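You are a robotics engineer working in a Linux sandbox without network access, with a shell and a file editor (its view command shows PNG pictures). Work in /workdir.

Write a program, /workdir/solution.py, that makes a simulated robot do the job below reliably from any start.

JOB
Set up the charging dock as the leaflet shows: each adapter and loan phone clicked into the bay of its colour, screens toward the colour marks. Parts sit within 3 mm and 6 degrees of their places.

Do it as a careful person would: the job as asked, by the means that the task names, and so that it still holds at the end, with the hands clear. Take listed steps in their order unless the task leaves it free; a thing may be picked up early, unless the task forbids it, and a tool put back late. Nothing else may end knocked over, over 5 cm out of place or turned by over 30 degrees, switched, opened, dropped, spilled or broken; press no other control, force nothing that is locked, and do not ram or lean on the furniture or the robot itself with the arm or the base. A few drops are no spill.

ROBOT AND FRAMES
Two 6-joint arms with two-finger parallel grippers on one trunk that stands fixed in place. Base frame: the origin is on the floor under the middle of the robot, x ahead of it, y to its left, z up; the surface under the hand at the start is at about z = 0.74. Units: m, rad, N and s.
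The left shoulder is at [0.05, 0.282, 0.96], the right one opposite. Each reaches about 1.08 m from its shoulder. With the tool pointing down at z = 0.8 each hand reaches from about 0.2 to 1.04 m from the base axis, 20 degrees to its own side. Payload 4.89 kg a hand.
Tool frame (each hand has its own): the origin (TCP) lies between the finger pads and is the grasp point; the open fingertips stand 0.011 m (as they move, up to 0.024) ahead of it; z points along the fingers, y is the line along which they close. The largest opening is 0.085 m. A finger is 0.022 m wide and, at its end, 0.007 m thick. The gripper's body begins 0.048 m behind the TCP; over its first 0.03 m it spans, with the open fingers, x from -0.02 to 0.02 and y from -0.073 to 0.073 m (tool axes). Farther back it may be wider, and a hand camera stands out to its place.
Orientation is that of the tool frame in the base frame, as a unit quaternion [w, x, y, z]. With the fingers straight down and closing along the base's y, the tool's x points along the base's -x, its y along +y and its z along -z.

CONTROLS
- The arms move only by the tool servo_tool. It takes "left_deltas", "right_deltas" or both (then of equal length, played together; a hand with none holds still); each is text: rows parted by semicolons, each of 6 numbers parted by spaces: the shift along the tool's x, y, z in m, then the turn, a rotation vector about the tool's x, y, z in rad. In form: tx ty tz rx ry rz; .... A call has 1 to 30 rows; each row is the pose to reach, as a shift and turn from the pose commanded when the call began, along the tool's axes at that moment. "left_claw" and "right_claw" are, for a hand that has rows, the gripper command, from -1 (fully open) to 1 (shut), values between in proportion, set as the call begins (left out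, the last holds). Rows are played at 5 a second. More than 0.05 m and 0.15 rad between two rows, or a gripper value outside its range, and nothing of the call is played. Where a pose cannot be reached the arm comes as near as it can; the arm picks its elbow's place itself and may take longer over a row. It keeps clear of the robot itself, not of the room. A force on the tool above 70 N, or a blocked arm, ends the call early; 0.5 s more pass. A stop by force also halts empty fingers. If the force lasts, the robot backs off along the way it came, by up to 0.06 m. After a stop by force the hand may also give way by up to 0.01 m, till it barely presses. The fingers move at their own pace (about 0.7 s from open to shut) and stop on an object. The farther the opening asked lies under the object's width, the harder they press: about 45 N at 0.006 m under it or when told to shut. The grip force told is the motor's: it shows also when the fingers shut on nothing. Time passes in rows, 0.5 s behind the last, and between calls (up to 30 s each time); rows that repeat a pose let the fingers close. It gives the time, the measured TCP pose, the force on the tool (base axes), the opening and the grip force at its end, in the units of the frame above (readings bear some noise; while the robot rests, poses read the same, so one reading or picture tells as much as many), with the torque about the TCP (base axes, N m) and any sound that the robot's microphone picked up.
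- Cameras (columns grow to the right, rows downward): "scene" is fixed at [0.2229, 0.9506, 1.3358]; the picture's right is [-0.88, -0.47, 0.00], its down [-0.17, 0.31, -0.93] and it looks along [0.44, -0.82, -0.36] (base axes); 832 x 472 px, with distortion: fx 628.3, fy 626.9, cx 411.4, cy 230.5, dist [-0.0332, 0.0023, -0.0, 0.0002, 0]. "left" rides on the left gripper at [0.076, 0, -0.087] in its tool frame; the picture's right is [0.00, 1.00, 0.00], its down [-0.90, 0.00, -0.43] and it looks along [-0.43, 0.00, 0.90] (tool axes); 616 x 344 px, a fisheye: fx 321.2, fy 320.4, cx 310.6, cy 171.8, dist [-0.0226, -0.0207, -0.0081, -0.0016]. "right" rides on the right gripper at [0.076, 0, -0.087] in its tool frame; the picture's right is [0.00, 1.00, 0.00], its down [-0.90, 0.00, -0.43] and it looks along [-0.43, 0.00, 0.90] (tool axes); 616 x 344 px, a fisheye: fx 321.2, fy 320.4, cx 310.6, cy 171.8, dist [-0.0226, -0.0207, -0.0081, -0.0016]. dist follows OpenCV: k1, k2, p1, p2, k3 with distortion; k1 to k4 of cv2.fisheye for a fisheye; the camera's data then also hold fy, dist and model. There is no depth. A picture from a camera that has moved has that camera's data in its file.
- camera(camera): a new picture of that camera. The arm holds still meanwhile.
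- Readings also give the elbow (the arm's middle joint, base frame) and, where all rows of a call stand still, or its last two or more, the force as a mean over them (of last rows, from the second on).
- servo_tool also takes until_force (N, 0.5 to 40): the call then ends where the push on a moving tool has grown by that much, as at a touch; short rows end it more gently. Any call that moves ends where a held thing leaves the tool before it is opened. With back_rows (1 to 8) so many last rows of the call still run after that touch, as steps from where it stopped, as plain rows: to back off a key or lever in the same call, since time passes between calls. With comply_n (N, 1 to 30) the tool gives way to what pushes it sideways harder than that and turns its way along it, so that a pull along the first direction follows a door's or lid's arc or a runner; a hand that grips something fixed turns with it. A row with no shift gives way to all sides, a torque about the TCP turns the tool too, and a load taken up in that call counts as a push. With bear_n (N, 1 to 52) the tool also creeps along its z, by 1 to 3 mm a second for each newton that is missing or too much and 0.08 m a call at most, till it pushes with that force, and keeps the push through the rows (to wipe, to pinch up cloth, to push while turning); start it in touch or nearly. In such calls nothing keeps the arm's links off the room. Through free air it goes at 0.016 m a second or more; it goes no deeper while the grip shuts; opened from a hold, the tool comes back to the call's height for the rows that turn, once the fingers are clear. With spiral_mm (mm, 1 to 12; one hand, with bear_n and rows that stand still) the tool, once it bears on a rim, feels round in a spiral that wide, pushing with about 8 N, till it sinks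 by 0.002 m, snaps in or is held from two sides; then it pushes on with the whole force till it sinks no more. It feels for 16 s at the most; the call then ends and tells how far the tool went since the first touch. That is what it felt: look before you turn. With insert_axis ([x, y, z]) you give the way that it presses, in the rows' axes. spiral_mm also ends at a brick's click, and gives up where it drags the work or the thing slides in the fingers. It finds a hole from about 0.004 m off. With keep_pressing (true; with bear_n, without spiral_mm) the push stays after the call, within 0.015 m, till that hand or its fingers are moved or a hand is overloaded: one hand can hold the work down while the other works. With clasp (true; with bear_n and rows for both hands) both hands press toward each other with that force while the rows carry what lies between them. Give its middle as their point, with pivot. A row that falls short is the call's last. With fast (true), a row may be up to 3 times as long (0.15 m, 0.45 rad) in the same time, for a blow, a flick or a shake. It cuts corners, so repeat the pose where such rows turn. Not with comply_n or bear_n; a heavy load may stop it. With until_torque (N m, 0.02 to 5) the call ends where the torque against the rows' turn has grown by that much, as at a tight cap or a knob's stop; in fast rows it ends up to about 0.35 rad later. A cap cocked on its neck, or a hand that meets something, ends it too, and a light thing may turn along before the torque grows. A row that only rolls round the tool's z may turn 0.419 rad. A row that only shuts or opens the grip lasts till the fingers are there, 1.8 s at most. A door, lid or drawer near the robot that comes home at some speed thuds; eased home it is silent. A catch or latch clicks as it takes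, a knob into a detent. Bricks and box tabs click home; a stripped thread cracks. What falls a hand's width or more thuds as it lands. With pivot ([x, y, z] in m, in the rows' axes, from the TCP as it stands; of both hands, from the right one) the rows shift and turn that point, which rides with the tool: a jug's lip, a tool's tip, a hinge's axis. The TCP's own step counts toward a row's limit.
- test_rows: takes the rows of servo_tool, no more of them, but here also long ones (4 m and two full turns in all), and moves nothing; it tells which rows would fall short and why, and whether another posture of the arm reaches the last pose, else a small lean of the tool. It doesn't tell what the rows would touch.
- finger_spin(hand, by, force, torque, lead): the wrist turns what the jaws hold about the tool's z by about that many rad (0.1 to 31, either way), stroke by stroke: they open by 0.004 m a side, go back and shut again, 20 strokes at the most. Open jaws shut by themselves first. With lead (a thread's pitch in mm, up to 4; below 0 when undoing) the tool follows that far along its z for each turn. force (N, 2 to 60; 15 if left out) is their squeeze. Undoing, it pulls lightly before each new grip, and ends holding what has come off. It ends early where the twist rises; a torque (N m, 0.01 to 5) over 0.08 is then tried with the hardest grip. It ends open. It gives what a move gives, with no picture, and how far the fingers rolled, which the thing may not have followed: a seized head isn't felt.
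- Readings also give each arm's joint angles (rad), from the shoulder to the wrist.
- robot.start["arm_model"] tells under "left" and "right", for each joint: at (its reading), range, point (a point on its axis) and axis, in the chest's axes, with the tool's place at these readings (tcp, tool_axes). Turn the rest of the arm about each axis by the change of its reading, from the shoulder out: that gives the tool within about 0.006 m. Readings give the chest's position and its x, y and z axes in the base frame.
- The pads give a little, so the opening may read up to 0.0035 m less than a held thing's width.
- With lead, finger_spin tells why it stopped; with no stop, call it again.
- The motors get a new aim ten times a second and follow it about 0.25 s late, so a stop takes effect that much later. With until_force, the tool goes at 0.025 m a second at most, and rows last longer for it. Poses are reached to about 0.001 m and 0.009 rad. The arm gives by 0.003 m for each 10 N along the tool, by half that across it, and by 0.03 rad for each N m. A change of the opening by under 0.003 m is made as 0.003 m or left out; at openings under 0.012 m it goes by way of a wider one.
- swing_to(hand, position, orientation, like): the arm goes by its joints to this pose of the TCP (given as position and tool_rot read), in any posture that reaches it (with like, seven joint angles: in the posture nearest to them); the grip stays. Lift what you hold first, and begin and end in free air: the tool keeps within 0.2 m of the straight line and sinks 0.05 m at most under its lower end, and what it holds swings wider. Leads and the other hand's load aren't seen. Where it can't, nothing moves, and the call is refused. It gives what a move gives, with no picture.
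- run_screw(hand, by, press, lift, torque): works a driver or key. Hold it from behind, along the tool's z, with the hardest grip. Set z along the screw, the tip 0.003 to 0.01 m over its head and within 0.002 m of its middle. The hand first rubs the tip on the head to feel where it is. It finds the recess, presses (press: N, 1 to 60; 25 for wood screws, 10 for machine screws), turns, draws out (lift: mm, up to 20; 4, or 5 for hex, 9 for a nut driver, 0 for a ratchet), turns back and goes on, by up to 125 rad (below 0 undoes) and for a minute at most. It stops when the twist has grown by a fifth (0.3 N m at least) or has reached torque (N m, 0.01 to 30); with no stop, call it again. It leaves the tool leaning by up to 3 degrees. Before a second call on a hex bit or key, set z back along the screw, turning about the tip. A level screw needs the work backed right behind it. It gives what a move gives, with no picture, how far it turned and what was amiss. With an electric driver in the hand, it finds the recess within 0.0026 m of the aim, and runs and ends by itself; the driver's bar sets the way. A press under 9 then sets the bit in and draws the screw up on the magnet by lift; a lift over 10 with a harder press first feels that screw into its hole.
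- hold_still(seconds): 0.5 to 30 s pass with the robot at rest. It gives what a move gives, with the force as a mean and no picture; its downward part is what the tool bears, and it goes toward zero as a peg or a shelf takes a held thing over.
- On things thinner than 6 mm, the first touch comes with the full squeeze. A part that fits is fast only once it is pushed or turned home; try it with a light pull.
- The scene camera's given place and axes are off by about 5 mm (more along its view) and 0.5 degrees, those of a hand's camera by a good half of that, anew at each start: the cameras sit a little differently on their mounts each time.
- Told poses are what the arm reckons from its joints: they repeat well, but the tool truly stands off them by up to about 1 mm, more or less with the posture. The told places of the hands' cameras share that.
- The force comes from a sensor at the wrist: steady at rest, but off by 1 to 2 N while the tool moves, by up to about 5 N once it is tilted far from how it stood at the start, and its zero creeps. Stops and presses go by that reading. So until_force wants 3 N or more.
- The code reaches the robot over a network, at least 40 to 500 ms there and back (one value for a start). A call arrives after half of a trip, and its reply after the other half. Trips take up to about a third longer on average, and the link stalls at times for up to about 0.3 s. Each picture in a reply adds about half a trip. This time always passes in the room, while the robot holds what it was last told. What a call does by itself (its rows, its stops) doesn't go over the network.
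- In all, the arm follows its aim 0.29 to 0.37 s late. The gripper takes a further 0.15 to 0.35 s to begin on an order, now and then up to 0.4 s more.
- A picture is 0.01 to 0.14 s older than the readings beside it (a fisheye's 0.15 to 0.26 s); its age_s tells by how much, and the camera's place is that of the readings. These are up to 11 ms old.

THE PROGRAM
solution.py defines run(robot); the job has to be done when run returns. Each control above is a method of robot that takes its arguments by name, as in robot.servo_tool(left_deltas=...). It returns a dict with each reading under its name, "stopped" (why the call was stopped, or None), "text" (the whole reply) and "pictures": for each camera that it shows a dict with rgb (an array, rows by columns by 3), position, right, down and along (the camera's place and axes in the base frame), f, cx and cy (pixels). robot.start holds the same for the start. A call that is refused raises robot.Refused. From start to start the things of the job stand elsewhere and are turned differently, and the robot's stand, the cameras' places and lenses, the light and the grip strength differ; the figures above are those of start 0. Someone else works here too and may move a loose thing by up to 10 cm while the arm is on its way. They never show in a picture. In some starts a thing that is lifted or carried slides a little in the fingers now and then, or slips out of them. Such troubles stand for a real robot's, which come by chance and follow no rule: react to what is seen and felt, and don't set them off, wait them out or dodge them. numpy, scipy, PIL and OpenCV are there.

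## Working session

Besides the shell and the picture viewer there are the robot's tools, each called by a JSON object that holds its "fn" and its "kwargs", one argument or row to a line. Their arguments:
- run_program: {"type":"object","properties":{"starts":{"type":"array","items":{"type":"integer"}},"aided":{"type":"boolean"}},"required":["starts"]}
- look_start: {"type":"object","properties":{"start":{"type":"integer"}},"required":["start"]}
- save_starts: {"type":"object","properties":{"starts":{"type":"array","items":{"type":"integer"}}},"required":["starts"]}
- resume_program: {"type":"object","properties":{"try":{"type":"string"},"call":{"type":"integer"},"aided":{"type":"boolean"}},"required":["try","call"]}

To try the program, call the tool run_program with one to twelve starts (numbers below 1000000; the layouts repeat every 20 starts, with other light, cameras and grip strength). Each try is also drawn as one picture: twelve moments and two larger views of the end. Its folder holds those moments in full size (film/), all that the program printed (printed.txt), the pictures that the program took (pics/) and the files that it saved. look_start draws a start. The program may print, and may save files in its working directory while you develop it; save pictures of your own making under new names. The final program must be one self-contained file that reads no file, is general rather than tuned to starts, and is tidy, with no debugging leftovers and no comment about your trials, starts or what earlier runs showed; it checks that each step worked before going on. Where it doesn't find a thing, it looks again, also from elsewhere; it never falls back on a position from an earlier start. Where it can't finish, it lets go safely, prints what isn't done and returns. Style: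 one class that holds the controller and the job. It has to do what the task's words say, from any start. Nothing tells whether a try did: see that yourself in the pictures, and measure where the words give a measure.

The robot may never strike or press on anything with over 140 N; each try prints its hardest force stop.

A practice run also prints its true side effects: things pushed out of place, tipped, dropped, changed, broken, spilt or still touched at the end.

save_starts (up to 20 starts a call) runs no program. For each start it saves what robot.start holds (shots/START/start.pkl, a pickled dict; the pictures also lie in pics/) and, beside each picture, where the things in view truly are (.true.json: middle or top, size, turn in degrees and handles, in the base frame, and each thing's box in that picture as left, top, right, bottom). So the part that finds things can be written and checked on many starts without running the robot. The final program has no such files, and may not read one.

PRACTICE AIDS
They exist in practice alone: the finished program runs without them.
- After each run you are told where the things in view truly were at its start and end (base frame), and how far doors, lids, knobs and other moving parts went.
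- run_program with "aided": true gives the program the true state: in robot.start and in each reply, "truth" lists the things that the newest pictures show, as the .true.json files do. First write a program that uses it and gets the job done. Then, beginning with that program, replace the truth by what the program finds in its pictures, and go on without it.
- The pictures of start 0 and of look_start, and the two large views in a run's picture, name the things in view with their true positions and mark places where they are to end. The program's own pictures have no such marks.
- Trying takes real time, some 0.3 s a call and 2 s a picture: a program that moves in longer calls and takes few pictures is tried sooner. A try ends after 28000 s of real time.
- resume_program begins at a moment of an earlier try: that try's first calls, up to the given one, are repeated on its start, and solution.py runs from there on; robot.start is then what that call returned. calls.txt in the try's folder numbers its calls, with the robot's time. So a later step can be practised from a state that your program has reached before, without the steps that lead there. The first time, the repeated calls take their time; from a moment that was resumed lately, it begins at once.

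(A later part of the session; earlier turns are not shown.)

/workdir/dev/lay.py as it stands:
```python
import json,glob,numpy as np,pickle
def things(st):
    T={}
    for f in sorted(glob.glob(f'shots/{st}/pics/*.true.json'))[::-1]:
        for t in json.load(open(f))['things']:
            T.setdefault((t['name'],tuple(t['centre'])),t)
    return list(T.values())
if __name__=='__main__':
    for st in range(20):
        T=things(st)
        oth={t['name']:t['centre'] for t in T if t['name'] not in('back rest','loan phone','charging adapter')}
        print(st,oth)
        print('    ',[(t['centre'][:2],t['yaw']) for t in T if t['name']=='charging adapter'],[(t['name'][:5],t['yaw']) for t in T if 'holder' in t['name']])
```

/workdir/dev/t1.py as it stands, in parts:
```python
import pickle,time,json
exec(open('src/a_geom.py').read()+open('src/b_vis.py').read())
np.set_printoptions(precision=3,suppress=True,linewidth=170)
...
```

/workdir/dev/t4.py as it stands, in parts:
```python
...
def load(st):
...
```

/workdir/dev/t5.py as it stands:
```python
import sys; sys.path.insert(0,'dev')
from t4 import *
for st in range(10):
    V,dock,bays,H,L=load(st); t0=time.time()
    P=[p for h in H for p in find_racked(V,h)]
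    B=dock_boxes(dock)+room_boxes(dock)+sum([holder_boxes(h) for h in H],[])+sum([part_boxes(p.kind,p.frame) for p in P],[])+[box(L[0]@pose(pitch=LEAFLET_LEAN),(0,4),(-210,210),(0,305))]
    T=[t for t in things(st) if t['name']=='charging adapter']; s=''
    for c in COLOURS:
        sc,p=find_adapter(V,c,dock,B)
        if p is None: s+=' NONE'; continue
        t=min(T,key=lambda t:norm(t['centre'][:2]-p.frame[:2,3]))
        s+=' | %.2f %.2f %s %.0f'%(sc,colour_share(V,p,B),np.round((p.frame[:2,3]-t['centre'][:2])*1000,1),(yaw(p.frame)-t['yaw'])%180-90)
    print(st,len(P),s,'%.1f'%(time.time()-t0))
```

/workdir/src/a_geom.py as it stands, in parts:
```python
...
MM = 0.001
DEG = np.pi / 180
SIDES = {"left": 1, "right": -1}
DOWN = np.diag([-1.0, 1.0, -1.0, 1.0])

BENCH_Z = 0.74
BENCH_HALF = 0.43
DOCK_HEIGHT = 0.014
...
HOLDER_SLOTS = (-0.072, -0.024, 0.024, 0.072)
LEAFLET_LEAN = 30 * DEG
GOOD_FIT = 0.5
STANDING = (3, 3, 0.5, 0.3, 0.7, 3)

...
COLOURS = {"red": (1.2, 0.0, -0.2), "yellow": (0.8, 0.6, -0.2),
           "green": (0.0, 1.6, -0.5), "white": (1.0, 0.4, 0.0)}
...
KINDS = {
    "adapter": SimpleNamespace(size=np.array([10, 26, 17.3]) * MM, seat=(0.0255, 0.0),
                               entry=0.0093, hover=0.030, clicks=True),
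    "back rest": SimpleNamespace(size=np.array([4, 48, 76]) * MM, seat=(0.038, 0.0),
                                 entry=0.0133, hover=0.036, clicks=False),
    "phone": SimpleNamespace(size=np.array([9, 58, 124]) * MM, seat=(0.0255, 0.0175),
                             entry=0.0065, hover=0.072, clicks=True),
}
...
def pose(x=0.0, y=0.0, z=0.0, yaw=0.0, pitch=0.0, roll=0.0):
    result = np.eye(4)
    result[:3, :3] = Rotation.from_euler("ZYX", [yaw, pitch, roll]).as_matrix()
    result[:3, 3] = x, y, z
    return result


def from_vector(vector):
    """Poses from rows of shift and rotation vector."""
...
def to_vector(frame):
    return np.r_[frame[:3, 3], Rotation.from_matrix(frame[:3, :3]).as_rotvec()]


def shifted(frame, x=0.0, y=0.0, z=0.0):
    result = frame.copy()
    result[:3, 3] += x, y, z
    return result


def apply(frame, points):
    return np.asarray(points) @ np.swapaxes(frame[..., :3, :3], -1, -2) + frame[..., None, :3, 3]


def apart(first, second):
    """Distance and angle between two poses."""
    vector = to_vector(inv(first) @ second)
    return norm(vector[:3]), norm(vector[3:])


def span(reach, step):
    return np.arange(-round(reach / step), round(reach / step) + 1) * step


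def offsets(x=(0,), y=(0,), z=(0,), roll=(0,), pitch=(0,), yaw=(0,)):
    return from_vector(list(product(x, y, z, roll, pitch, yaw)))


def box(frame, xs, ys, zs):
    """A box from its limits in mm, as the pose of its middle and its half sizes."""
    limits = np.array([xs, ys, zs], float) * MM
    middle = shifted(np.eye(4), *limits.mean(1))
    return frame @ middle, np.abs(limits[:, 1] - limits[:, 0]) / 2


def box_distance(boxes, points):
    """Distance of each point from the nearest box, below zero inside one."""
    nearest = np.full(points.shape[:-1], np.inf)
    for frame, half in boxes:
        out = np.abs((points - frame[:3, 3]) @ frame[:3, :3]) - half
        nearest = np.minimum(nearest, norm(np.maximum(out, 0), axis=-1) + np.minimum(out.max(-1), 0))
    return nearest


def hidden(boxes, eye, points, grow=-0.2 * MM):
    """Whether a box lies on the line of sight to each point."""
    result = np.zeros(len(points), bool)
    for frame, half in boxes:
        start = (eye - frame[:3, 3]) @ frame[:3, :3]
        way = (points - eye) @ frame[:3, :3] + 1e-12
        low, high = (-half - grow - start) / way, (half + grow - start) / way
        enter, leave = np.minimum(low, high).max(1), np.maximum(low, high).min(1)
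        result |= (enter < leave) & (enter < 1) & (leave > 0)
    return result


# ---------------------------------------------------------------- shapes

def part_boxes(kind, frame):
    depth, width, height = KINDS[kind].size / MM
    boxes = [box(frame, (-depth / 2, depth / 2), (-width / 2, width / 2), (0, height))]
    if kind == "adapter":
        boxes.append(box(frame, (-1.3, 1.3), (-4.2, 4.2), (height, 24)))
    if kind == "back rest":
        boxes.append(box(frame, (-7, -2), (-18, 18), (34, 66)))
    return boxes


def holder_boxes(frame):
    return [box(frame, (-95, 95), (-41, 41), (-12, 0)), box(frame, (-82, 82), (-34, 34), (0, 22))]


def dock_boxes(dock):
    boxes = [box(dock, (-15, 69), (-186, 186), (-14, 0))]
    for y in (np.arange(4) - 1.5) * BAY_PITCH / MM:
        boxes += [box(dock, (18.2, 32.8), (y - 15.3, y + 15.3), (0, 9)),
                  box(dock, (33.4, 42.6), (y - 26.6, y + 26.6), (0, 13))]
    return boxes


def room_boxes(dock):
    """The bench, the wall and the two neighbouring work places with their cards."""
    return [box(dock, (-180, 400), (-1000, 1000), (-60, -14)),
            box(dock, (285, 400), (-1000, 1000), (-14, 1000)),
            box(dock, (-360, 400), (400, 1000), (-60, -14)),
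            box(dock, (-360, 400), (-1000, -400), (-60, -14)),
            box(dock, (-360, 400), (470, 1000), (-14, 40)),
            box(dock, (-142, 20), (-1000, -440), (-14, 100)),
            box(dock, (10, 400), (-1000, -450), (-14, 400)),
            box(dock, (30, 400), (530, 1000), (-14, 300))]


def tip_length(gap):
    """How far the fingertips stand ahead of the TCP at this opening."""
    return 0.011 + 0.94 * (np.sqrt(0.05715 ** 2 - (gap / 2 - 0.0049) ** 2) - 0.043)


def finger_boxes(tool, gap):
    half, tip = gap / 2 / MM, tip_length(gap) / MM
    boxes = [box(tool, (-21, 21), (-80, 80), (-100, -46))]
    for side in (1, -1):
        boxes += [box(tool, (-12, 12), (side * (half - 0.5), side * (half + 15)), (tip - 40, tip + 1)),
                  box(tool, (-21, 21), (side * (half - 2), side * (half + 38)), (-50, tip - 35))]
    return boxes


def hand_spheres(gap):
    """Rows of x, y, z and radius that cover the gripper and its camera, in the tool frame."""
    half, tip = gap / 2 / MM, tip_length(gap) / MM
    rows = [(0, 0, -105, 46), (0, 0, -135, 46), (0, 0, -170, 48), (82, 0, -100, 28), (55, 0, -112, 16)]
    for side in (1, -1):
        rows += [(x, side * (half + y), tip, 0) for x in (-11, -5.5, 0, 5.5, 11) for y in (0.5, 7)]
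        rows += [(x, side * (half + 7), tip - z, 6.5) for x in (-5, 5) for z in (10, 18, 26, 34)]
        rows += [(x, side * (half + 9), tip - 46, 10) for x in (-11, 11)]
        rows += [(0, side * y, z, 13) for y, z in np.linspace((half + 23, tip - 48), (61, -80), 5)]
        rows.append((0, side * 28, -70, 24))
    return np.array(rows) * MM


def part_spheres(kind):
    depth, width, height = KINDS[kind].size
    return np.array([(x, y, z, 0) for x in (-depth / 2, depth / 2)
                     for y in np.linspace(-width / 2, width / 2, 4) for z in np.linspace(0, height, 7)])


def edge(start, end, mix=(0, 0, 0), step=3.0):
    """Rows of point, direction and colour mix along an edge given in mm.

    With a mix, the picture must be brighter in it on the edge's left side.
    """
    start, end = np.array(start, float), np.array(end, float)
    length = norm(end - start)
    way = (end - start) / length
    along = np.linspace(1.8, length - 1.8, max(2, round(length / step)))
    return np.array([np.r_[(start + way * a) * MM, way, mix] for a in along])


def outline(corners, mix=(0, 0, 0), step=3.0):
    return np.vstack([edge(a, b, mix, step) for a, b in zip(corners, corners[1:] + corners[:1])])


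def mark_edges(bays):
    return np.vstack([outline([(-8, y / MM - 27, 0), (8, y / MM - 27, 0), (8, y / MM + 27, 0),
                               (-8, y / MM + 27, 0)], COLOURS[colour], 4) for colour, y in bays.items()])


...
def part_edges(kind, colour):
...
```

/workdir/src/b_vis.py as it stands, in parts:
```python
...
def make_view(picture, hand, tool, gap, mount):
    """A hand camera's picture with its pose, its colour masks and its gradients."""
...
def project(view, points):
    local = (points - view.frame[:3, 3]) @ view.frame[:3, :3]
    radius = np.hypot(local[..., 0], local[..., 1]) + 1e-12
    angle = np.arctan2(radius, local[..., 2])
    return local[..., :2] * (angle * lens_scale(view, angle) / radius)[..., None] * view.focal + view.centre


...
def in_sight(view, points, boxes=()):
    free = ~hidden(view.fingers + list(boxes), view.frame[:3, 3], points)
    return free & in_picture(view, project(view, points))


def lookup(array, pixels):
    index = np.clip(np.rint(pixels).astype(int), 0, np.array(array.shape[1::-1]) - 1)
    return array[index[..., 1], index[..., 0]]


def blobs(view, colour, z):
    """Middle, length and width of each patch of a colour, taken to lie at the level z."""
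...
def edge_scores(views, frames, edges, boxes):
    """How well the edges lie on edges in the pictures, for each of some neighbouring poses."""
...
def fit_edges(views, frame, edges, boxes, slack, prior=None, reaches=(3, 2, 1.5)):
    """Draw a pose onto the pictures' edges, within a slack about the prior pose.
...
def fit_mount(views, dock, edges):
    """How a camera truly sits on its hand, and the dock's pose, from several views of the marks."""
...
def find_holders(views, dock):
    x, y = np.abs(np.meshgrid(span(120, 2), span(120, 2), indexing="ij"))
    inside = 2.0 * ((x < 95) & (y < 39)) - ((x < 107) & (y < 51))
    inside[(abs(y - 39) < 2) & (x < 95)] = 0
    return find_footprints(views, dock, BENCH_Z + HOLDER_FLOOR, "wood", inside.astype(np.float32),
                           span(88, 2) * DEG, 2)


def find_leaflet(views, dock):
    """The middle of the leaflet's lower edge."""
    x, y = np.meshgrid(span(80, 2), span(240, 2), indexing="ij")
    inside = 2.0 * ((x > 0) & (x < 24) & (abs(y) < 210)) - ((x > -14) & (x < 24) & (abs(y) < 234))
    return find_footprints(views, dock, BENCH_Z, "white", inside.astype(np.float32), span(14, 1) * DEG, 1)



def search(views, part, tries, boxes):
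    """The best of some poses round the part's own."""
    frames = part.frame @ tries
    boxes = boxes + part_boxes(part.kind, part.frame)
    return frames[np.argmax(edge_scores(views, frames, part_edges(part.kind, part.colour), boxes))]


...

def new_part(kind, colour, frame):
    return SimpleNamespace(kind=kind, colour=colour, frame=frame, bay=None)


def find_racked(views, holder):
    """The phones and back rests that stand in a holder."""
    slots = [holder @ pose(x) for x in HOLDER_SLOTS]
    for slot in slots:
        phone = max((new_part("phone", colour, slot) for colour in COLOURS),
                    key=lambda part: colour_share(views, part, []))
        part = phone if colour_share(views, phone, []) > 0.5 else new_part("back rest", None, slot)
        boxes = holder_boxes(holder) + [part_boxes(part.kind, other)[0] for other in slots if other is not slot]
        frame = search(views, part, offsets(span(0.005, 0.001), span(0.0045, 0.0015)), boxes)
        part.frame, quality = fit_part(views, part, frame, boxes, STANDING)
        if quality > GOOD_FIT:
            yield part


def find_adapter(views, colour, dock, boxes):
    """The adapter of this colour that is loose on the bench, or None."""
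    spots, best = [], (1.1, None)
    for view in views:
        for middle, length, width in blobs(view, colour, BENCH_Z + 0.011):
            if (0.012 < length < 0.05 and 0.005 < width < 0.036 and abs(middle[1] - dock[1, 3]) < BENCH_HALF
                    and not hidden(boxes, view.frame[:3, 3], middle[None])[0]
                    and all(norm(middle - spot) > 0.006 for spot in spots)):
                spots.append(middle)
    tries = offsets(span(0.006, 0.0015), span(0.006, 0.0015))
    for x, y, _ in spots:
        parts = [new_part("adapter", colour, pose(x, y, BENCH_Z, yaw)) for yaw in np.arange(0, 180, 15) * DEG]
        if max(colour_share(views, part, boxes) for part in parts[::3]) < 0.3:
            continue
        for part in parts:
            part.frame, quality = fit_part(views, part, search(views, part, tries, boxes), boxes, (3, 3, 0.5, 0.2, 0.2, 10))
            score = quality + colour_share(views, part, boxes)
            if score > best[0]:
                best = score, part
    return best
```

```bash
cd /workdir && python - <<'E'
s=open('src/b_vis.py').read()
i=s.index('def search(')
s=s[:i].rstrip('\n')+'\n\n\n'+'''def new_part(kind, colour, frame):
    return SimpleNamespace(kind=kind, colour=colour, frame=frame, bay=None)


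def match(views, part, guesses, tries, boxes, slack):
    """Fit a part to the pictures, from the best of some tries round each guessed pose."""
    edges, found = part_edges(part.kind, part.colour), []
    for guess in guesses:
        scores = edge_scores(views, guess @ tries, edges, boxes + part_boxes(part.kind, guess))
        found.append((scores.max(), guess @ tries[scores.argmax()]))
    fits = [fit_edges(views, frame, edges, boxes + part_boxes(part.kind, frame), slack)
            for _, frame in sorted(found, key=lambda item: -item[0])[:3]]
    return max(fits, key=lambda fit: fit[1])


def colour_share(views, part, boxes=()):
    """How much of the part's top shows the part's colour."""
    top = np.array(list(product((-0.2, 0.2), (-0.38, -0.28, 0.28, 0.38), [1]))) * KINDS[part.kind].size
    points = apply(part.frame, top)
    hits = np.concatenate([lookup(view.masks[part.colour], project(view, points))[in_sight(view, points, boxes)]
                           for view in views])
    return hits.sum() / max(len(hits), 4)


def find_racked(views, holder):
    """The phones and back rests that stand in a holder."""
    slots = [holder @ pose(x) for x in HOLDER_SLOTS]
    tries = offsets(span(0.005, 0.001), span(0.0045, 0.0015))
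    for slot in slots:
        phone = max((new_part("phone", colour, slot) for colour in COLOURS), key=lambda p: colour_share(views, p))
        part = phone if colour_share(views, phone) > 0.5 else new_part("back rest", None, slot)
        boxes = holder_boxes(holder) + [part_boxes(part.kind, other)[0] for other in slots if other is not slot]
        part.frame, quality = match(views, part, [slot], tries, boxes, STANDING)
        if quality > GOOD_FIT:
            yield part


def find_adapter(views, colour, dock, boxes):
    """The loose adapter of this colour: a patch of its size that most views agree on, with its edges."""
    patches = [(view, middle) for view in views for middle, length, width in blobs(view, colour, BENCH_Z + 0.011)
               if 0.012 < length < 0.05 and 0.005 < width < 0.036 and abs(middle[1] - dock[1, 3]) < BENCH_HALF
               and in_sight(view, middle[None], boxes)[0]]
    patches.sort(key=lambda patch: norm(patch[1] - patch[0].frame[:3, 3]))
    tries, found = offsets(span(0.006, 0.001), span(0.006, 0.001)), []
    while patches:
        view, spot = patches[0]
        votes = len({id(other) for other, middle in patches if norm(middle - spot) < 0.012})
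        patches = [patch for patch in patches if norm(patch[1] - spot) >= 0.012]
        agreement = votes / (1 + sum(in_sight(other, spot[None], boxes)[0] for other in views))
        if agreement > 0.3:
            part = new_part("adapter", colour, None)
            guesses = [pose(*spot[:2], BENCH_Z, yaw) for yaw in np.arange(0, 180, 10) * DEG]
            part.frame, quality = match([view], part, guesses, tries, boxes, STANDING)
            if quality > GOOD_FIT and colour_share([view], part, boxes) > 0.5:
                found.append((agreement + quality, part))
    return max(found, key=lambda item: item[0], default=(0, None))
'''
open('src/b_vis.py','w').write(s)
s=open('src/a_geom.py').read()
s=s.replace("STANDING = (3, 3, 0.5, 0.3, 0.7, 3)","STANDING = (3, 3, 0.3, 0.3, 0.7, 6)")
open('src/a_geom.py','w').write(s)
E
python dev/t5.py
```

```text
0 8  | 1.86 0.83 [-2.2  3.4] 1 | 1.77 0.71 [-0.9  1.2] -3 | 1.70 0.79 [-1.6  1.6] 0 | 1.70 0.98 [-2.5  2.3] -4 0.8
1 8  | 1.71 0.69 [-1.3 -1.9] -0 | 1.80 0.66 [-3.2 -1.2] -0 | 1.81 0.84 [-1.1 -1.5] 1 | 1.81 0.93 [-3.4  0.4] 2 0.8
2 8  | 1.65 0.78 [-1.9 -3.4] 3 | 1.75 0.71 [ 0.2 -1.4] 0 | 1.78 0.83 [-1.6 -1.8] 0 | 1.83 0.94 [-1.4 -1.5] -0 0.8
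3 8  | 1.59 0.71 [-2.  -4.7] 2 | 1.42 0.44 [-2.3 -4.1] 4 | 1.68 0.73 [-2.1 -4. ] -1 | 1.56 1.00 [-0.6 -1.3] 3 1.1
4 8  | 1.69 0.75 [ 3.4 -0.5] 3 | 1.82 0.64 [-3.1 -2.4] -6 | 1.67 0.54 [ 3.4 -0.2] -0 | 1.95 0.65 [ 3.8 -1. ] -2 0.8
5 8  | 1.65 0.62 [ 3.3 -1.9] -4 | 1.82 0.70 [-0.5  0.8] 2 | 1.75 0.78 [-0.5  0.6] -0 | 1.67 0.92 [0.1 0.4] -1 0.9
6 8  | 1.67 0.97 [-3.3 -3.6] -3 | 1.78 0.71 [-3.2 -3.2] 1 | 1.70 0.88 [-0.8 -2.4] -2 | 1.83 0.97 [-1.1 -2.1] 1 0.8
7 8  | 1.78 0.66 [-3.3 -0.9] 1 | 1.86 0.73 [-3.6 -0.4] -0 | 1.58 0.59 [-3.9 -1.4] -0 | 1.54 0.88 [-4.  -1.3] -1 0.9
8 8  | 1.83 0.64 [-5.1 -1.4] -3 | 1.86 0.52 [-5.  -0.3] -0 | 1.81 0.67 [-4.9 -1.4] 1 | 1.68 0.59 [ 3.1 -1.1] -4 0.9
9 8  | 1.56 0.72 [ 0.  -0.4] -2 | 1.53 0.78 [-0.1 -1.4] -4 | 1.76 0.91 [-0.1 -1.2] 1 | 1.83 0.96 [-0.1 -1. ] -1 0.9
```

```bash
cd /workdir && python - <<'E'
s=open('src/b_vis.py').read()
s=s.replace("default=(0, None))\n","default=(0, None))[1]\n")
open('src/b_vis.py','w').write(s)
s=open('src/a_geom.py').read()
s=s.replace('''BENCH_Z = 0.74
''','''ARM_BASE = np.array([0.06, 0.42, 0.96])
UPPER_ARM, FOREARM, ARM_OFFSET, WRIST, HAND = 0.425, 0.392, 0.134, 0.1, 0.242
WIDEST = 0.085
LIFT = 0.045

BENCH_Z = 0.74
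''')
s=s.replace('''# ---------------------------------------------------------------- shapes
''','''# ---------------------------------------------------------------- arms

def mirrored(hand, frames):
    """The right arm is the mirror image of the left one."""
    flip = np.diag([1.0, SIDES[hand], 1.0, 1.0])
    return flip @ frames @ flip


def posture(hand, tool):
    """Swing, shoulder, elbow and the wrist's pitch, roll and turn for a tool pose; NaN out of reach."""
    tool = mirrored(hand, tool)
    x, y, z = tool[:3, 3] - HAND * tool[:3, 2] - ARM_BASE
    out = np.sqrt(max(x * x + y * y - ARM_OFFSET ** 2, 0))
    swing = np.arctan2(y, x) + np.arctan2(ARM_OFFSET, out)
    pitch, roll, turn = Rotation.from_matrix((pose(yaw=-swing) @ tool @ DOWN)[:3, :3]).as_euler("YXZ")
    out, z = out - WRIST * np.cos(pitch), z + WRIST * np.sin(pitch)
    elbow = np.arccos(np.clip((out * out + z * z - UPPER_ARM ** 2 - FOREARM ** 2) / (2 * UPPER_ARM * FOREARM), -1, 1))
    shoulder = np.arctan2(out, z) - np.arctan2(FOREARM * np.sin(elbow), UPPER_ARM + FOREARM * np.cos(elbow))
    if not 0.22 < elbow < 2.5 or abs(turn) > 2.98 or max(abs(pitch), abs(roll)) > 1.3:
        return np.full(6, np.nan)
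    return np.array([swing, shoulder, elbow, pitch, roll, turn])


def arm_shape(hand, postures):
    """For each posture, the tool's pose and points along the middle of the forearm and the wrist."""
    swing, shoulder, elbow, pitch, roll, turn = postures.T
    upright = np.array([0.0, 0.0, 1.0])
    outward = np.stack([np.cos(swing), np.sin(swing), 0 * swing], -1)

    def link(length, angle):
        return length * (np.sin(angle)[:, None] * outward + np.cos(angle)[:, None] * upright)

    joints = np.cumsum([ARM_BASE + link(UPPER_ARM, shoulder), link(FOREARM, shoulder + elbow),
                        ARM_OFFSET * np.cross(upright, outward), link(WRIST, pitch + 90 * DEG)], 0)
    turns = Rotation.from_euler("z", swing[:, None]) * Rotation.from_euler("YXZ", postures[:, 3:])
    tools = from_vector(np.c_[joints[-1], turns.as_rotvec()]) @ DOWN @ pose(z=HAND)
    joints = [*joints, joints[-1] + 0.06 * tools[:, :3, 2]]
    points = np.concatenate([np.linspace(a, b, 5, axis=1)[:, 1:] for a, b in zip(joints, joints[1:])], 1)
    return mirrored(hand, tools), points * (1, SIDES[hand], 1)


def stride(first, second):
    """About how far the hand's parts move between two poses."""
    distance, angle = apart(first, second)
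    return max(distance, 0.3 * angle)


def line(start, goal, step):
    count = max(1, int(np.ceil(stride(start, goal) / step)))
    return start @ from_vector(np.outer(np.arange(1, count + 1) / count, to_vector(inv(start) @ goal)))


def eye_pose(target, distance, yaw=0, pitch=25):
    """The tool's pose at which its camera looks at a point, so many degrees off the vertical."""
    sight = pose(*target, yaw * DEG, -pitch * DEG)
    return sight @ pose(z=distance, pitch=25.4 * DEG) @ DOWN @ pose(-0.076, 0, 0.087)


# ---------------------------------------------------------------- shapes
''')
s=s.replace('''def room_boxes(dock):''','''def leaflet_boxes(frame):
    return [box(frame @ pose(pitch=LEAFLET_LEAN), (-2, 20), (-214, 214), (0, 310)),
            box(frame, (0, 180), (-214, 214), (0, 6)), box(frame, (90, 180), (-214, 214), (0, 160))]


def room_boxes(dock):''')
s=s.replace('''def edge(start, end''','''def grasps(kind):
    """Ways to hold a part: the tool's pose in the part's frame, the width held, and a cost."""
    depth, width, height = KINDS[kind].size / MM
    if kind == "adapter":
        rows = [(0, 0, -4.5, 11.3, 0.5), (0, 15, 3.6, 13.9, 2)]
        rows += [(yaw, tilt, x, z + 11 * abs(np.sin(tilt * DEG)), abs(x) / 8 + z / 10 + yaw % 180 / 180)
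                 for yaw in (0, 90, 180, 270) for tilt in (0, 15, -15, 30, -30) for x in (0, 8, -8) for z in (4, 10)
                 if x * tilt == 0]
    else:
        rows = [(0, tilt, 11 * np.sin(tilt * DEG), height - 12 - 11 * np.cos(tilt * DEG), 0)
                for tilt in (0, 10, 20, 30, 40, 50, 60)]
    for yaw, tilt, x, z, cost in rows:
        held = (depth if yaw % 180 else width) * MM
        tips = pose(yaw=yaw * DEG) @ pose(x * MM, 0, z * MM, pitch=-tilt * DEG) @ DOWN
        yield tips @ pose(z=-tip_length(held)), held, cost + abs(tilt) / 15


def edge(start, end''')
s=s.replace("(side * (half - 0.5), side * (half + 15))","(side * (half + 0.8), side * (half + 15))")
s=s.replace('''    if kind == "back rest":
        dark''','''    if kind == "adapter":
        edges.append(outline([(-1.3, -4.2, 24), (1.3, -4.2, 24), (1.3, 4.2, 24), (-1.3, 4.2, 24)], step=2))
    if kind == "back rest":
        dark''')
open('src/a_geom.py','w').write(s)
E
cat > src/c_job.py <<'E'
# ---------------------------------------------------------------- the job

class DockJob:
    """Drives the arms and does the job. A step that doesn't work raises RuntimeError."""

    def __init__(self, robot):
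        self.robot = robot
        self.state = dict(robot.start)
        self.mounts = {hand: np.eye(4) for hand in SIDES}
        self.dock, self.bays = None, {}
        self.holders, self.leaflets, self.parts = [], [], []
        self.hand = "left"
        self.held = self.grasp = None

    # ------------------------------------------------------------ the working hand

    def read(self, name):
        return self.state[f"{self.hand}_{name}"]

    @property
    def tool(self):
        turn = Rotation.from_quat(np.roll(self.read("tool_rot"), -1))
        return from_vector(np.r_[self.read("position"), turn.as_rotvec()])

    def servo(self, rows, claw=None, **options):
        """Play rows, and tell whether they ran to their end."""
        options[f"{self.hand}_deltas"] = "; ".join(" ".join(f"{value:.5f}" for value in row) for row in rows)
        if claw is not None:
            options[f"{self.hand}_claw"] = float(claw)
        self.state.update(self.robot.servo_tool(**options))
        if self.held:
            self.held.frame = self.tool @ inv(self.grasp)
            if self.read("finger_gap") < 0.002:
                part, self.held = self.held, None
                raise RuntimeError(f"the {name_of(part)} slipped out")
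        return not self.state["stopped"]

    def follow(self, poses, **options):
        return all(self.servo([to_vector(inv(self.tool) @ frame) for frame in poses[first:first + 30]], **options)
                   for first in range(0, len(poses), 30))

    def move(self, goal, step=0.01, **options):
        return self.follow([*line(self.tool, goal, step), goal], **options)

    def open_to(self, gap):
        if abs(self.read("finger_gap") - gap) > 0.003:
            self.servo(np.zeros((1, 6)), claw=1 - 2 * gap / WIDEST)

    def look(self):
        picture = self.robot.camera(camera=self.hand)["pictures"][self.hand]
        return make_view(picture, self.hand, self.tool, self.read("finger_gap"), self.mounts[self.hand])

    # ------------------------------------------------------------ free ways

    def obstacles(self, without=None):
        boxes = [] if self.dock is None else room_boxes(self.dock) + dock_boxes(self.dock)
        for frame in self.holders:
            boxes += holder_boxes(frame)
        for frame in self.leaflets:
            boxes += leaflet_boxes(frame)
        for part in self.parts:
            if part is not without:
                boxes += part_boxes(part.kind, part.frame)
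        return boxes

    def route(self, goal):
        """Legs of tool poses that lead clear of everything to the goal, or None."""
        ends = np.array([posture(self.hand, self.tool), posture(self.hand, goal)])
        if np.isnan(ends).any():
            return None
        spheres, boxes = hand_spheres(self.read("finger_gap")), self.obstacles(self.held)
        if self.held:
            spheres = np.vstack([spheres, part_spheres(self.held.kind, inv(self.grasp))])
        room = clearance(self.hand, ends, spheres, boxes)
        if room[1] < 0.004:
            return None
        for rises in sorted(product((0, 0.06, 0.12, 0.2, 0.32, 0.5), repeat=2), key=sum):
            raised = ends - np.outer(rises, np.eye(6)[1])
            stops = [ends[0], *raised[np.nonzero(rises)], ends[1]]
            path = np.vstack([sweep(self.hand, a, b, 0.01) for a, b in zip(stops, stops[1:])])
            ramp = 0.001 * (np.arange(len(path)) - 2)
            wanted = np.minimum(np.minimum(room[0] + ramp, room[1] + ramp[::-1]), 0.018)
            if (clearance(self.hand, path, spheres, boxes) > wanted).all():
                step = 0.025 if self.held else 0.038
                return [arm_shape(self.hand, sweep(self.hand, a, b, step))[0] for a, b in zip(stops, stops[1:])]
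        return None

    def travel(self, *goals):
        """Go to the first of the goals that has a free way."""
        legs = next(filter(None, map(self.route, goals)), None)
        if not legs:
            raise RuntimeError(f"no free way for the {self.hand} hand")
        for leg in legs:
            if not self.follow([*leg, leg[-1]]) or stride(self.tool, leg[-1]) > 0.015:
                raise RuntimeError(f"the {self.hand} hand was held up on its way")

    def park(self):
        home = pose(0.42, 0.38 * SIDES[self.hand], 1.06) @ DOWN
        if stride(self.tool, home) > 0.02:
            self.travel(home)

    def use(self, hand):
        if hand != self.hand:
            self.park()
            self.hand = hand

    # ------------------------------------------------------------ finding things

    def find_dock(self):
        for hand, ahead, aside in product(("right", "left"), (0.5, 0.58), (0.0, 0.12, -0.08)):
            self.use(hand)
            self.travel(pose(ahead, aside * SIDES[hand], 1.06) @ DOWN)
            view = self.look()
            if found := find_dock(view):
                self.dock, self.bays = found
                return
        raise RuntimeError("the dock is not to be seen")

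    def calibrate(self):
        """See the marks from several sides, to learn how the camera sits on the hand."""
        target = (self.dock @ pose(y=0.06 * SIDES[self.hand]))[:3, 3]
        views = []
        for yaw, pitch, distance in ((0, 15, 0.30), (-70, 25, 0.29), (0, 40, 0.30), (70, 25, 0.29), (0, 22, 0.19)):
            self.travel(*[eye_pose(target + (-back, 0, 0), distance + away, yaw, pitch)
                          for away in (0, 0.05, 0.1) for back in (0, 0.04, 0.08)])
            views.append(self.look())
        self.mounts[self.hand], self.dock, miss = fit_mount(views, self.dock, mark_edges(self.bays))
        if miss > 0.6:
            raise RuntimeError(f"the {self.hand} camera's views of the marks don't agree")

    def scan(self, shift=0.0):
        """Pictures of the working hand's half of the bench."""
        views = []
        for x, y, pitch in ((-0.09, 0.10, 8), (0.12, 0.12, 22), (0.12, 0.31, 22), (-0.09, 0.31, 8)):
            x, y, _ = self.dock[:3, 3] + (x - abs(shift), (y + shift) * SIDES[self.hand], 0)
            self.travel(*[eye_pose((x - back, y, BENCH_Z), 0.42, pitch=pitch + lean)
                          for back in (0, 0.05, 0.1, 0.2) for lean in (0, 7, 14)])
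            self.open_to(WIDEST)
            views.append(self.look())
        return views

    def take_stock(self, views):
        self.leaflets = find_leaflet(views, self.dock) or self.leaflets
        self.holders = find_holders(views, self.dock)
        self.parts = [part for part in self.parts if part.bay]
        self.parts += [part for holder in self.holders for part in find_racked(views, holder)]
        for colour in self.empty_bays("adapter"):
            if part := find_adapter(views, colour, self.dock, self.obstacles()):
                self.parts.append(part)

    def survey(self, shift=0.0, first=False):
        views = []
        for hand in sorted(SIDES, key=lambda hand: hand != self.hand):
            self.use(hand)
            if first:
                self.calibrate()
            views += self.scan(shift)
        self.take_stock(views)

    def see_part(self, part, reach):
        """Look at a part that stands near where it was seen last."""
        tries = offsets(span(reach, 0.0007), span(reach, 0.0007), yaw=span(reach * 20, 2 * DEG))
        frame, quality = match([self.look()], part, [part.frame], tries, self.obstacles(part), STANDING)
        if quality < GOOD_FIT:
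            raise RuntimeError(f"the {name_of(part)} is not where it was")
        part.frame = frame

    def see_held(self, view):
        """Find how the part lies in the fingers."""
        part, boxes = self.held, self.obstacles(self.held)
        edges = part_edges(part.kind, part.colour)
        frame, quality = fit_edges([view], part.frame, edges, boxes + part_boxes(part.kind, part.frame), GRIPPED)
        part.frame, self.grasp = frame, inv(frame) @ self.tool

    def see_dock(self, view):
        """The dock's pose as this one picture has it."""
        frame, quality = fit_edges([view], self.dock, mark_edges(self.bays), self.obstacles(), (2, 2, 0.5, 0.1, 0.1, 0.3),
                                   reaches=(5, 3, 1.5))
        return frame if quality > GOOD_FIT else self.dock

    # ------------------------------------------------------------ planning

    def empty_bays(self, kind):
        return [bay for bay in COLOURS if not any(part.kind == kind and part.bay == bay for part in self.parts)]

    def seat(self, kind, bay):
        """A part's place in the dock's frame."""
        x, z = KINDS[kind].seat
        return pose(x, self.bays[bay], z)

    def holds(self, part, frames):
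        """The ways to take hold of a part that has one of these poses, cheapest first."""
        boxes, found = self.obstacles(part), []
        for hand, frame, (grasp, width, cost) in product(SIDES, frames, grasps(part.kind)):
            effort, gap = min((access(hand, frame @ grasp, LIFT, width + spare, boxes) + extra, width + spare)
                              for spare, extra in ((0.012, 0), (0.006, 0.7)))
            if np.isfinite(effort):
                found.append(SimpleNamespace(hand=hand, frame=frame, grasp=grasp, width=width, gap=gap,
                                             cost=cost + effort))
        return sorted(found, key=lambda hold: hold.cost)

    def best_hold(self, part, holds, goal, rise):
        """The cheapest hold with which the part can also be put at the goal, or None."""
        boxes, best, least = self.obstacles(part), None, np.inf
        for hold in holds:
            if hold.cost < least:
                cost = hold.cost + access(hold.hand, goal @ hold.grasp, rise, hold.width + RELEASE, boxes)
                if cost < least:
                    best, least = hold, cost
        return best

    def stopovers(self, part):
        """Free places on the bench where an adapter can be stood to be taken anew."""
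        boxes = self.obstacles(part)
        spots = [self.dock @ pose(x, y, -DOCK_HEIGHT, yaw * DEG) for yaw in (0, 45, -45)
                 for x in (-0.07, -0.11) for y in sorted(span(0.3, 0.03), key=abs)]
        return [spot for spot in spots if box_distance(boxes, spot[:3, 3] + (0, 0, 0.045)) > 0.04]

    def plan(self, part, bay):
        """A hold and, where no hold leads straight to the bay, a stopover."""
        seat, rise = self.dock @ self.seat(part.kind, bay), KINDS[part.kind].hover
        holds = self.holds(part, twins(part.kind, part.frame))
        if hold := self.best_hold(part, holds, seat, rise):
            return hold, None
        for spot in self.stopovers(part) if part.kind == "adapter" else ():
            for goal in twins(part.kind, spot):
                if (hold := self.best_hold(part, holds, goal, LIFT)) and \
                        self.best_hold(part, self.holds(part, [spot]), seat, rise):
                    return hold, goal
        raise RuntimeError(f"no hand can bring the {name_of(part)} to its bay")

    # ------------------------------------------------------------ handling

    def pick(self, part, hold):
        self.use(hold.hand)
        part.frame = hold.frame
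        self.open_to(hold.gap)
        self.travel(shifted(part.frame @ hold.grasp, z=LIFT))
        self.see_part(part, 0.006)
        self.move(shifted(part.frame @ hold.grasp, z=0.03))
        if not self.move(part.frame @ hold.grasp, 0.004, until_force=5):
            raise RuntimeError(f"the fingers met something over the {name_of(part)}")
        self.see_part(part, 0.002)
        if stride(self.tool, part.frame @ hold.grasp) > 0.0015:
            self.move(part.frame @ hold.grasp)
        self.servo(np.zeros((1, 6)), claw=1)
        if abs(self.read("finger_gap") - hold.width) > 0.003:
            raise RuntimeError(f"the fingers missed the {name_of(part)}")
        self.held, self.grasp = part, squared(inv(part.frame) @ self.tool, hold.grasp)
        self.move(shifted(self.tool, z=LIFT))
        self.see_held(self.look())

    def release(self, rise=LIFT):
        self.held = None
        self.open_to(min(self.read("finger_gap") + RELEASE, WIDEST))
        self.move(shifted(self.tool, z=rise), 0.015)

    def set_down(self, goal):
        self.travel(shifted(goal @ self.grasp, z=LIFT))
        self.see_held(self.look())
        if self.move(shifted(goal @ self.grasp, z=0.004), 0.004, until_force=5):
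            self.move(shifted(goal @ self.grasp, z=-0.004), 0.001, until_force=3)
        self.release()

    def insert(self, bay):
        part, kind = self.held, KINDS[self.held.kind]
        place = self.seat(part.kind, bay)
        self.travel(self.dock @ place @ pose(-kind.berth, z=kind.hover) @ self.grasp)
        for ahead, height in ((kind.berth, 0.006), (0, 0.002)):
            view = self.look()
            self.see_held(view)
            seat = self.see_dock(view) @ place
            if not self.move(seat @ pose(-ahead, z=kind.entry + height) @ self.grasp, 0.004, until_force=6):
                raise RuntimeError(f"the {name_of(part)} met something over its bay")
        self.move(seat @ pose(z=-0.002) @ self.grasp, 0.001, until_force=6)
        down = [float(value) for value in -self.tool[2, :3]]
        if (inv(seat) @ part.frame)[2, 3] > kind.entry - 0.002:
            self.servo(np.zeros((10, 6)), bear_n=12, spiral_mm=3, insert_axis=down)
        if (inv(seat) @ part.frame)[2, 3] > kind.entry - 0.002:
            raise RuntimeError(f"the {name_of(part)} did not find its way in")
        self.servo(np.zeros((8, 6)), bear_n=28, insert_axis=down)
        self.release()
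        self.see_part(part, 0.002)
        part.bay = bay

    def install(self, part):
        bay = part.colour or max(self.empty_bays(part.kind), key=self.bays.get)
        hold, stopover = self.plan(part, bay)
        self.pick(part, hold)
        if stopover is None:
            self.insert(bay)
        else:
            self.set_down(stopover)

    def work(self):
        self.find_dock()
        self.leaflets = [self.dock @ pose(0.085, y, -DOCK_HEIGHT) for y in (-0.02, 0.14)]
        self.survey(first=True)
        for kind in KINDS:
            while self.empty_bays(kind):
                loose = [part for part in self.parts if part.kind == kind and not part.bay]
                if not loose:
                    raise RuntimeError(f"no {kind} is to be seen")
                self.install(min(loose, key=lambda part: part.frame[0, 3]))
        self.park()

    def run(self):
        try:
            self.work()
        except (RuntimeError, self.robot.Refused) as trouble:
            print(f"Stopped: {trouble}.")


def run(robot):
    DockJob(robot).run()
E
python - <<'E'
s=open('/workdir/src/a_geom.py').read()
s=s.replace("LIFT = 0.045\n","LIFT = 0.045\nRELEASE = 0.008\n").replace("STANDING = (3, 3, 0.3, 0.3, 0.7, 6)\n","STANDING = (3, 3, 0.3, 0.3, 0.7, 6)\nGRIPPED = (1, 0.5, 0.3, 0.1, 0.4, 0.5)\n")
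s=s.replace("hover=0.030,","hover=0.034, berth=0.0,").replace("hover=0.036,","hover=0.040, berth=0.0,").replace("hover=0.072,","hover=0.075, berth=0.002,")
s=s.replace('''def line(start, goal, step):''','''def sweep(hand, first, last, step):
    """Evenly spaced postures from one to another, the tool moving by a step at the most."""
    tools = arm_shape(hand, np.linspace(first, last, 6))[0]
    count = int(5 * max(map(stride, tools, tools[1:])) / step) + 1
    return np.linspace(first, last, count + 1)[1:]


def clearance(hand, postures, spheres, boxes):
    """For each posture, how far the arm and the spheres on its tool stay from the boxes."""
    tools, arm = arm_shape(hand, postures)
    points = np.concatenate([apply(tools, spheres[:, :3]), arm], 1)
    return (box_distance(boxes, points) - np.r_[spheres[:, 3], np.full(arm.shape[1], 0.055)]).min(1)


def access(hand, tool, rise, gap, boxes):
    """The cost of coming straight down to a tool pose; infinite where the hand can't."""
    postures = np.array([posture(hand, shifted(tool, z=z)) for z in (0, rise)])
    if np.isnan(postures).any() or postures[:, 2].min() < 0.3:
        return np.inf
    room = clearance(hand, np.linspace(*postures, 4), hand_spheres(gap), boxes)
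    if room.min() < 0.001 or room[-1] < 0.007:
        return np.inf
    return (max(0, 0.004 - room.min()) / 0.002 + 3 * max(0, 0.6 - postures[:, 2].min())
            + 0.1 * abs(postures[0, 5]) - SIDES[hand] * tool[1, 3])


def line(start, goal, step):''')
i=s.index('def part_spheres'); j=s.index('def grasps')
s=s[:i]+'''def part_spheres(kind, frame):
    points = np.array(list(product((-0.5, 0.5), np.linspace(-0.5, 0.5, 4), np.linspace(0, 1, 7))))
    return np.c_[apply(frame, points * KINDS[kind].size), np.zeros(len(points))]


def twins(kind, frame):
    """The poses in which a part looks the same: an adapter has no front."""
    return [frame, frame @ pose(yaw=np.pi)] if kind == "adapter" else [frame]


def squared(grasp, planned):
    """A grasp after the shutting fingers have centred and squared the part."""
    change = to_vector(planned @ inv(grasp))
    axis = planned[:3, 1]
    return inv(from_vector(np.r_[change[:3] - axis * (axis @ change[:3]), axis * (axis @ change[3:])])) @ planned


'''+s[j:]
s=s.replace("def hand_spheres","@cache\ndef hand_spheres")
i=s.index('def box_distance'); j=s.index('def hidden')
s=s[:i]+'''def box_distance(boxes, points):
    """Distance of each point from the nearest box, below zero inside one."""
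    frames, halves = map(np.array, zip(*boxes))
    out = abs((points.reshape(-1, 3) - frames[:, None, :3, 3]) @ frames[:, :3, :3]) - halves[:, None]
    return (norm(np.maximum(out, 0), axis=-1) + np.minimum(out.max(-1), 0)).min(0).reshape(points.shape[:-1])


'''+s[j:]
open('/workdir/src/a_geom.py','w').write(s)
s=open('/workdir/src/b_vis.py').read()
s=s.replace('''def match(views''','''def name_of(part):
    return f"{part.colour} {part.kind}" if part.colour else part.kind


def match(views''')
open('/workdir/src/b_vis.py','w').write(s)
s=open('/workdir/src/c_job.py').read()
s=s.replace("""        boxes = [] if self.dock is None else room_boxes(self.dock) + dock_boxes(self.dock)
""","""        if self.dock is None:
            return [box(pose(z=BENCH_Z), (300, 1200), (-1000, 1000), (0, 200))]
        boxes = room_boxes(self.dock) + dock_boxes(self.dock)
""")
open('/workdir/src/c_job.py','w').write(s)
E
cat > dev/hook.py <<'E'


# ================= development hooks (never part of the final file)
import pickle, time, traceback
np.set_printoptions(precision=2, suppress=True, linewidth=200)
LOG = []
def _v(T): return to_vector(T) * np.repeat([1000, 1 / DEG], 3)
def _wrap(cls, name, after):
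    f = getattr(cls, name)
    def g(self, *a, **k):
        try:
            r = f(self, *a, **k)
        except RuntimeError:
            after(self, 'EXC', *a, **k); raise
        after(self, r, *a, **k); return r
    setattr(cls, name, g)
class _Rob:
    def __init__(s, r): s.r = r; s.start = r.start; s.Refused = r.Refused; s.n = 0; s.job = None
    def camera(s, camera):
        rep = s.r.camera(camera=camera); s.n += 1; j = s.job
        p = dict(rep['pictures'][camera]); p.pop('rgb')
        tag = [f.name for f in traceback.extract_stack() if f.name not in ('g', '<lambda>')][-4:-2]
        LOG.append(dict(n=s.n, tag=tag, hand=camera, pic=p, tool=j.tool, gap=j.read('finger_gap'), mount=j.mounts[camera], dock=j.dock, bays=j.bays,
                        holders=list(j.holders), leaflets=list(j.leaflets), parts=[dict(vars(q)) for q in j.parts],
                        held=[i for i, q in enumerate(j.parts) if q is j.held], grasp=j.grasp, truth=rep.get('truth')))
        print(f'#{s.n} pic {camera} {tag}')
        return rep
    def servo_tool(s, **k):
        rep = s.r.servo_tool(**k); s.n += 1; h = s.job.hand
        extra = [l[:150] for l in rep['text'].split('\n') if not l.startswith(('left_', 'right_', 'chest', 'clock', 'left joints', 'right joints', 'stopped in'))]
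        tag = [f.name for f in traceback.extract_stack() if f.name not in ('g', 'servo', 'follow', '<genexpr>', 'move', 'servo_tool')][-1]
        print(f"#{s.n} {rep['clock']} {tag} {h[0]}", {a: b for a, b in k.items() if 'deltas' not in a and 'axis' not in a} or '', rep[h + '_position'], rep[h + '_force'], rep[h + '_finger_gap'], (rep['stopped'] or '')[:75], extra or '')
        return rep
    def __getattr__(s, n):
        s.n += 1; return getattr(s.r, n)
_fit = fit_edges
def fit_edges(views, frame, *a, **k):
    r = _fit(views, frame, *a, **k); _fit.last = r[1]; return r
def _pre(name, pre, post):
    f = getattr(DockJob, name)
    def g(self, *a, **k):
        c = pre(self, *a, **k); t = time.process_time()
        r = f(self, *a, **k); post(self, c, r, *a, **k); return r
    setattr(DockJob, name, g)
_pre('see_part', lambda s, p, *a, **k: p.frame, lambda s, c, r, p, *a, **k: print('   see_part', name_of(p), p.frame[:3, 3] * 1000, _v(inv(c) @ p.frame), '%.2f' % _fit.last))
_pre('see_held', lambda s, *a, **k: s.held.frame, lambda s, c, r, *a, **k: print('   see_held', name_of(s.held), _v(inv(c) @ s.held.frame), '%.2f' % _fit.last))
_pre('see_dock', lambda s, *a: 0, lambda s, c, r, *a: print('   see_dock', _v(inv(s.dock) @ r), '%.2f' % _fit.last))
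_pre('calibrate', lambda s: 0, lambda s, c, r: print('   mount', _v(s.mounts[s.hand]), _v(s.dock)))
_pre('take_stock', lambda s, v: 0, lambda s, c, r, v: print('   stock', len(s.holders), len(s.leaflets), [(name_of(p), _v(p.frame).round().tolist()) for p in s.parts if not p.bay]))
_pre('plan', lambda s, *a: time.process_time(), lambda s, c, r, p, b: print('== PLAN', name_of(p), b, r[0].hand, 'w', r[0].width, r[0].gap, 'cost %.2f' % r[0].cost, _v(r[0].grasp @ DOWN), 'VIA' if r[1] is not None else '', '%.1fs' % (time.process_time() - c)))
def run(robot):
    r = _Rob(robot); j = DockJob(r); r.job = j
    try:
        j.run()
    except Exception:
        print(traceback.format_exc())
    pickle.dump(LOG, open('log.pkl', 'wb'))
    print('\n' * 40 + 'END', j.state['clock'], {k: j.empty_bays(k) for k in KINDS})
E
cat > dev/build.sh <<'E'
#!/bin/bash
cd /workdir
python - "$@" <<'P'
import sys
s='\n\n\n'.join(open(f'src/{n}.py').read().strip('\n') for n in('a_geom','b_vis','c_job'))+'\n'
open('dev/final.py','w').write(s)
open('solution.py','w').write(s if 'final' in sys.argv else s+open('dev/hook.py').read())
P
python -m py_compile solution.py && wc -l dev/final.py
E
chmod +x dev/build.sh; dev/build.sh
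cat > dev/t6.py <<'E'
# offline planning test on the true layouts
import sys,time; sys.path.insert(0,'dev')
from final import *
from lay import things
np.set_printoptions(precision=3,suppress=True,linewidth=170)
import pickle
for st in range(10):
    M,dock,bays,H,L=pickle.load(open(f'dev/cal{st}.pk','rb'))
    j=DockJob(SimpleNamespace(start={})); j.dock,j.bays,j.holders,j.leaflets=dock,bays,H,L
    for h in H:
        for x,c in zip(HOLDER_SLOTS,('green','red','white','yellow')):
            j.parts.append(new_part('phone',c,h@pose(x)) if h[1,3]>dock[1,3] else new_part('back rest',None,h@pose(x)))
    for c,t in zip(COLOURS,[t for t in things(st) if t['name']=='charging adapter']):
        j.parts.append(new_part('adapter',c,pose(*t['centre'][:2],.74,(t['yaw']+90)*DEG)))
    s='';t0=time.time()
    for kind in KINDS:
        while j.empty_bays(kind):
            p=min([p for p in j.parts if p.kind==kind and not p.bay],key=lambda p:p.frame[0,3])
            bay=p.colour or max(j.empty_bays(kind),key=bays.get)
            try:
                h,via=j.plan(p,bay); s+=f' {h.hand[0]}{np.degrees(np.arccos(-h.grasp[2,2])):.0f}'+('f' if h.width<.02 else '')+('>' if via is not None else '')
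            except RuntimeError as e: s+=' FAIL'; via=None
            if via is None: p.bay=bay; p.frame=dock@j.seat(kind,bay)
            else: p.frame=via
        s+=' |'
    print(st,s,'%.1f'%(time.time()-t0))
E
python dev/t6.py
```

```text
956 dev/final.py
0  r0 FAIL l15f> r15f r0> r30f | l10 FAIL FAIL FAIL | l20 l10 FAIL FAIL | 16.9
1  r0 l15f FAIL r15> r15f | l0 FAIL FAIL FAIL | l0 l0 l10 l30 | 6.0
2  FAIL r30f r0 FAIL | l0 l10 FAIL FAIL | l0 l0 l0 l10 | 2.9
3  l0f l15 FAIL r15f> r30f | FAIL FAIL FAIL FAIL | l0 r0 FAIL FAIL | 3.7
4  l15 l30> r30f r15f FAIL | l30 FAIL FAIL FAIL | r0 l0 FAIL FAIL | 4.0
5  FAIL l30f> r15f FAIL FAIL | l0 FAIL FAIL FAIL | l0 l0 l0 l10 | 4.1
6  FAIL l15> l0f FAIL FAIL | l20 FAIL FAIL FAIL | l10 l0 l20 l10 | 10.6
7  r15 r30f l30f l0 | l0 FAIL FAIL FAIL | l0 l0 l0 l20 | 3.0
8  l30f FAIL FAIL r30f | FAIL FAIL FAIL FAIL | r10 l0 FAIL FAIL | 58.1
9  FAIL FAIL FAIL l0f> r15f | FAIL FAIL FAIL FAIL | l10 FAIL FAIL FAIL | 4.4
```

```bash
cd /workdir && cat > dev/t7.py <<'E'
import sys,time; sys.path.insert(0,'dev')
from final import *
np.set_printoptions(precision=4,suppress=True,linewidth=170)
import pickle
M,dock,bays,H,L=pickle.load(open(f'dev/cal3.pk','rb'))
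for h,p in(('left',[0.6527, 0.2417, 1.0504]),('right',[0.601, -0.2884, 1.0266])):
    q=posture(h,pose(*p)@DOWN); print(q,arm_shape(h,q[None])[0][0,:3,3],arm_shape(h,q[None])[1][0,3::4])
T=pose(.7,-.1,.9,.5,-.3,.1)@DOWN; print(apart(T,arm_shape('right',posture('right',T)[None])[0][0]))
B=room_boxes(dock)+dock_boxes(dock)+leaflet_boxes(L[0])
g=next(grasps('back rest'))[0]
for hh in H:
    T=hh@pose(-.072)@g; q=posture('right',T); print(T[:3,3],q,[round(float(clearance('right',q[None],hand_spheres(.06),[b])[0]),3) for b in B])
E
python dev/t7.py
```

```text
[-0.074   0.2852  1.4792  0.      0.      0.074 ] [0.6725 0.509  1.0504] [[0.5629 0.3827 1.2924]
 [0.5728 0.5164 1.2924]
 [0.6725 0.509  1.2924]
 [0.6725 0.509  1.2324]]
[ 0.0044  0.1526  1.7065  0.      0.     -0.0044] [ 0.5998 -0.5564  1.0266] [[ 0.5004 -0.422   1.2686]
 [ 0.4998 -0.556   1.2686]
 [ 0.5998 -0.5564  1.2686]
 [ 0.5998 -0.5564  1.2086]]
(np.float64(0.268), np.float64(1.0549252276399843e-16))
[ 0.6711 -0.3417  0.8263] [ 0.0917  0.5151  1.7861 -0.      0.0004  0.2573] [0.067, 0.27, 0.82, 0.067, 0.868, -0.047, -0.005, 0.9, 0.321, 0.358, 0.348, 0.433, 0.428, 0.5, 0.493, 0.572, 0.565, 0.336, 0.336, 0.357]
[0.5898 0.1931 0.8261] [-0.6921  0.9167  1.048   0.0002  0.0003  0.5175] [0.067, 0.156, 0.315, 0.393, 0.369, 0.414, 0.373, 0.41, 0.053, 0.132, 0.118, 0.066, 0.053, 0.052, 0.043, 0.065, 0.052, 0.044, 0.063, 0.079]
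```

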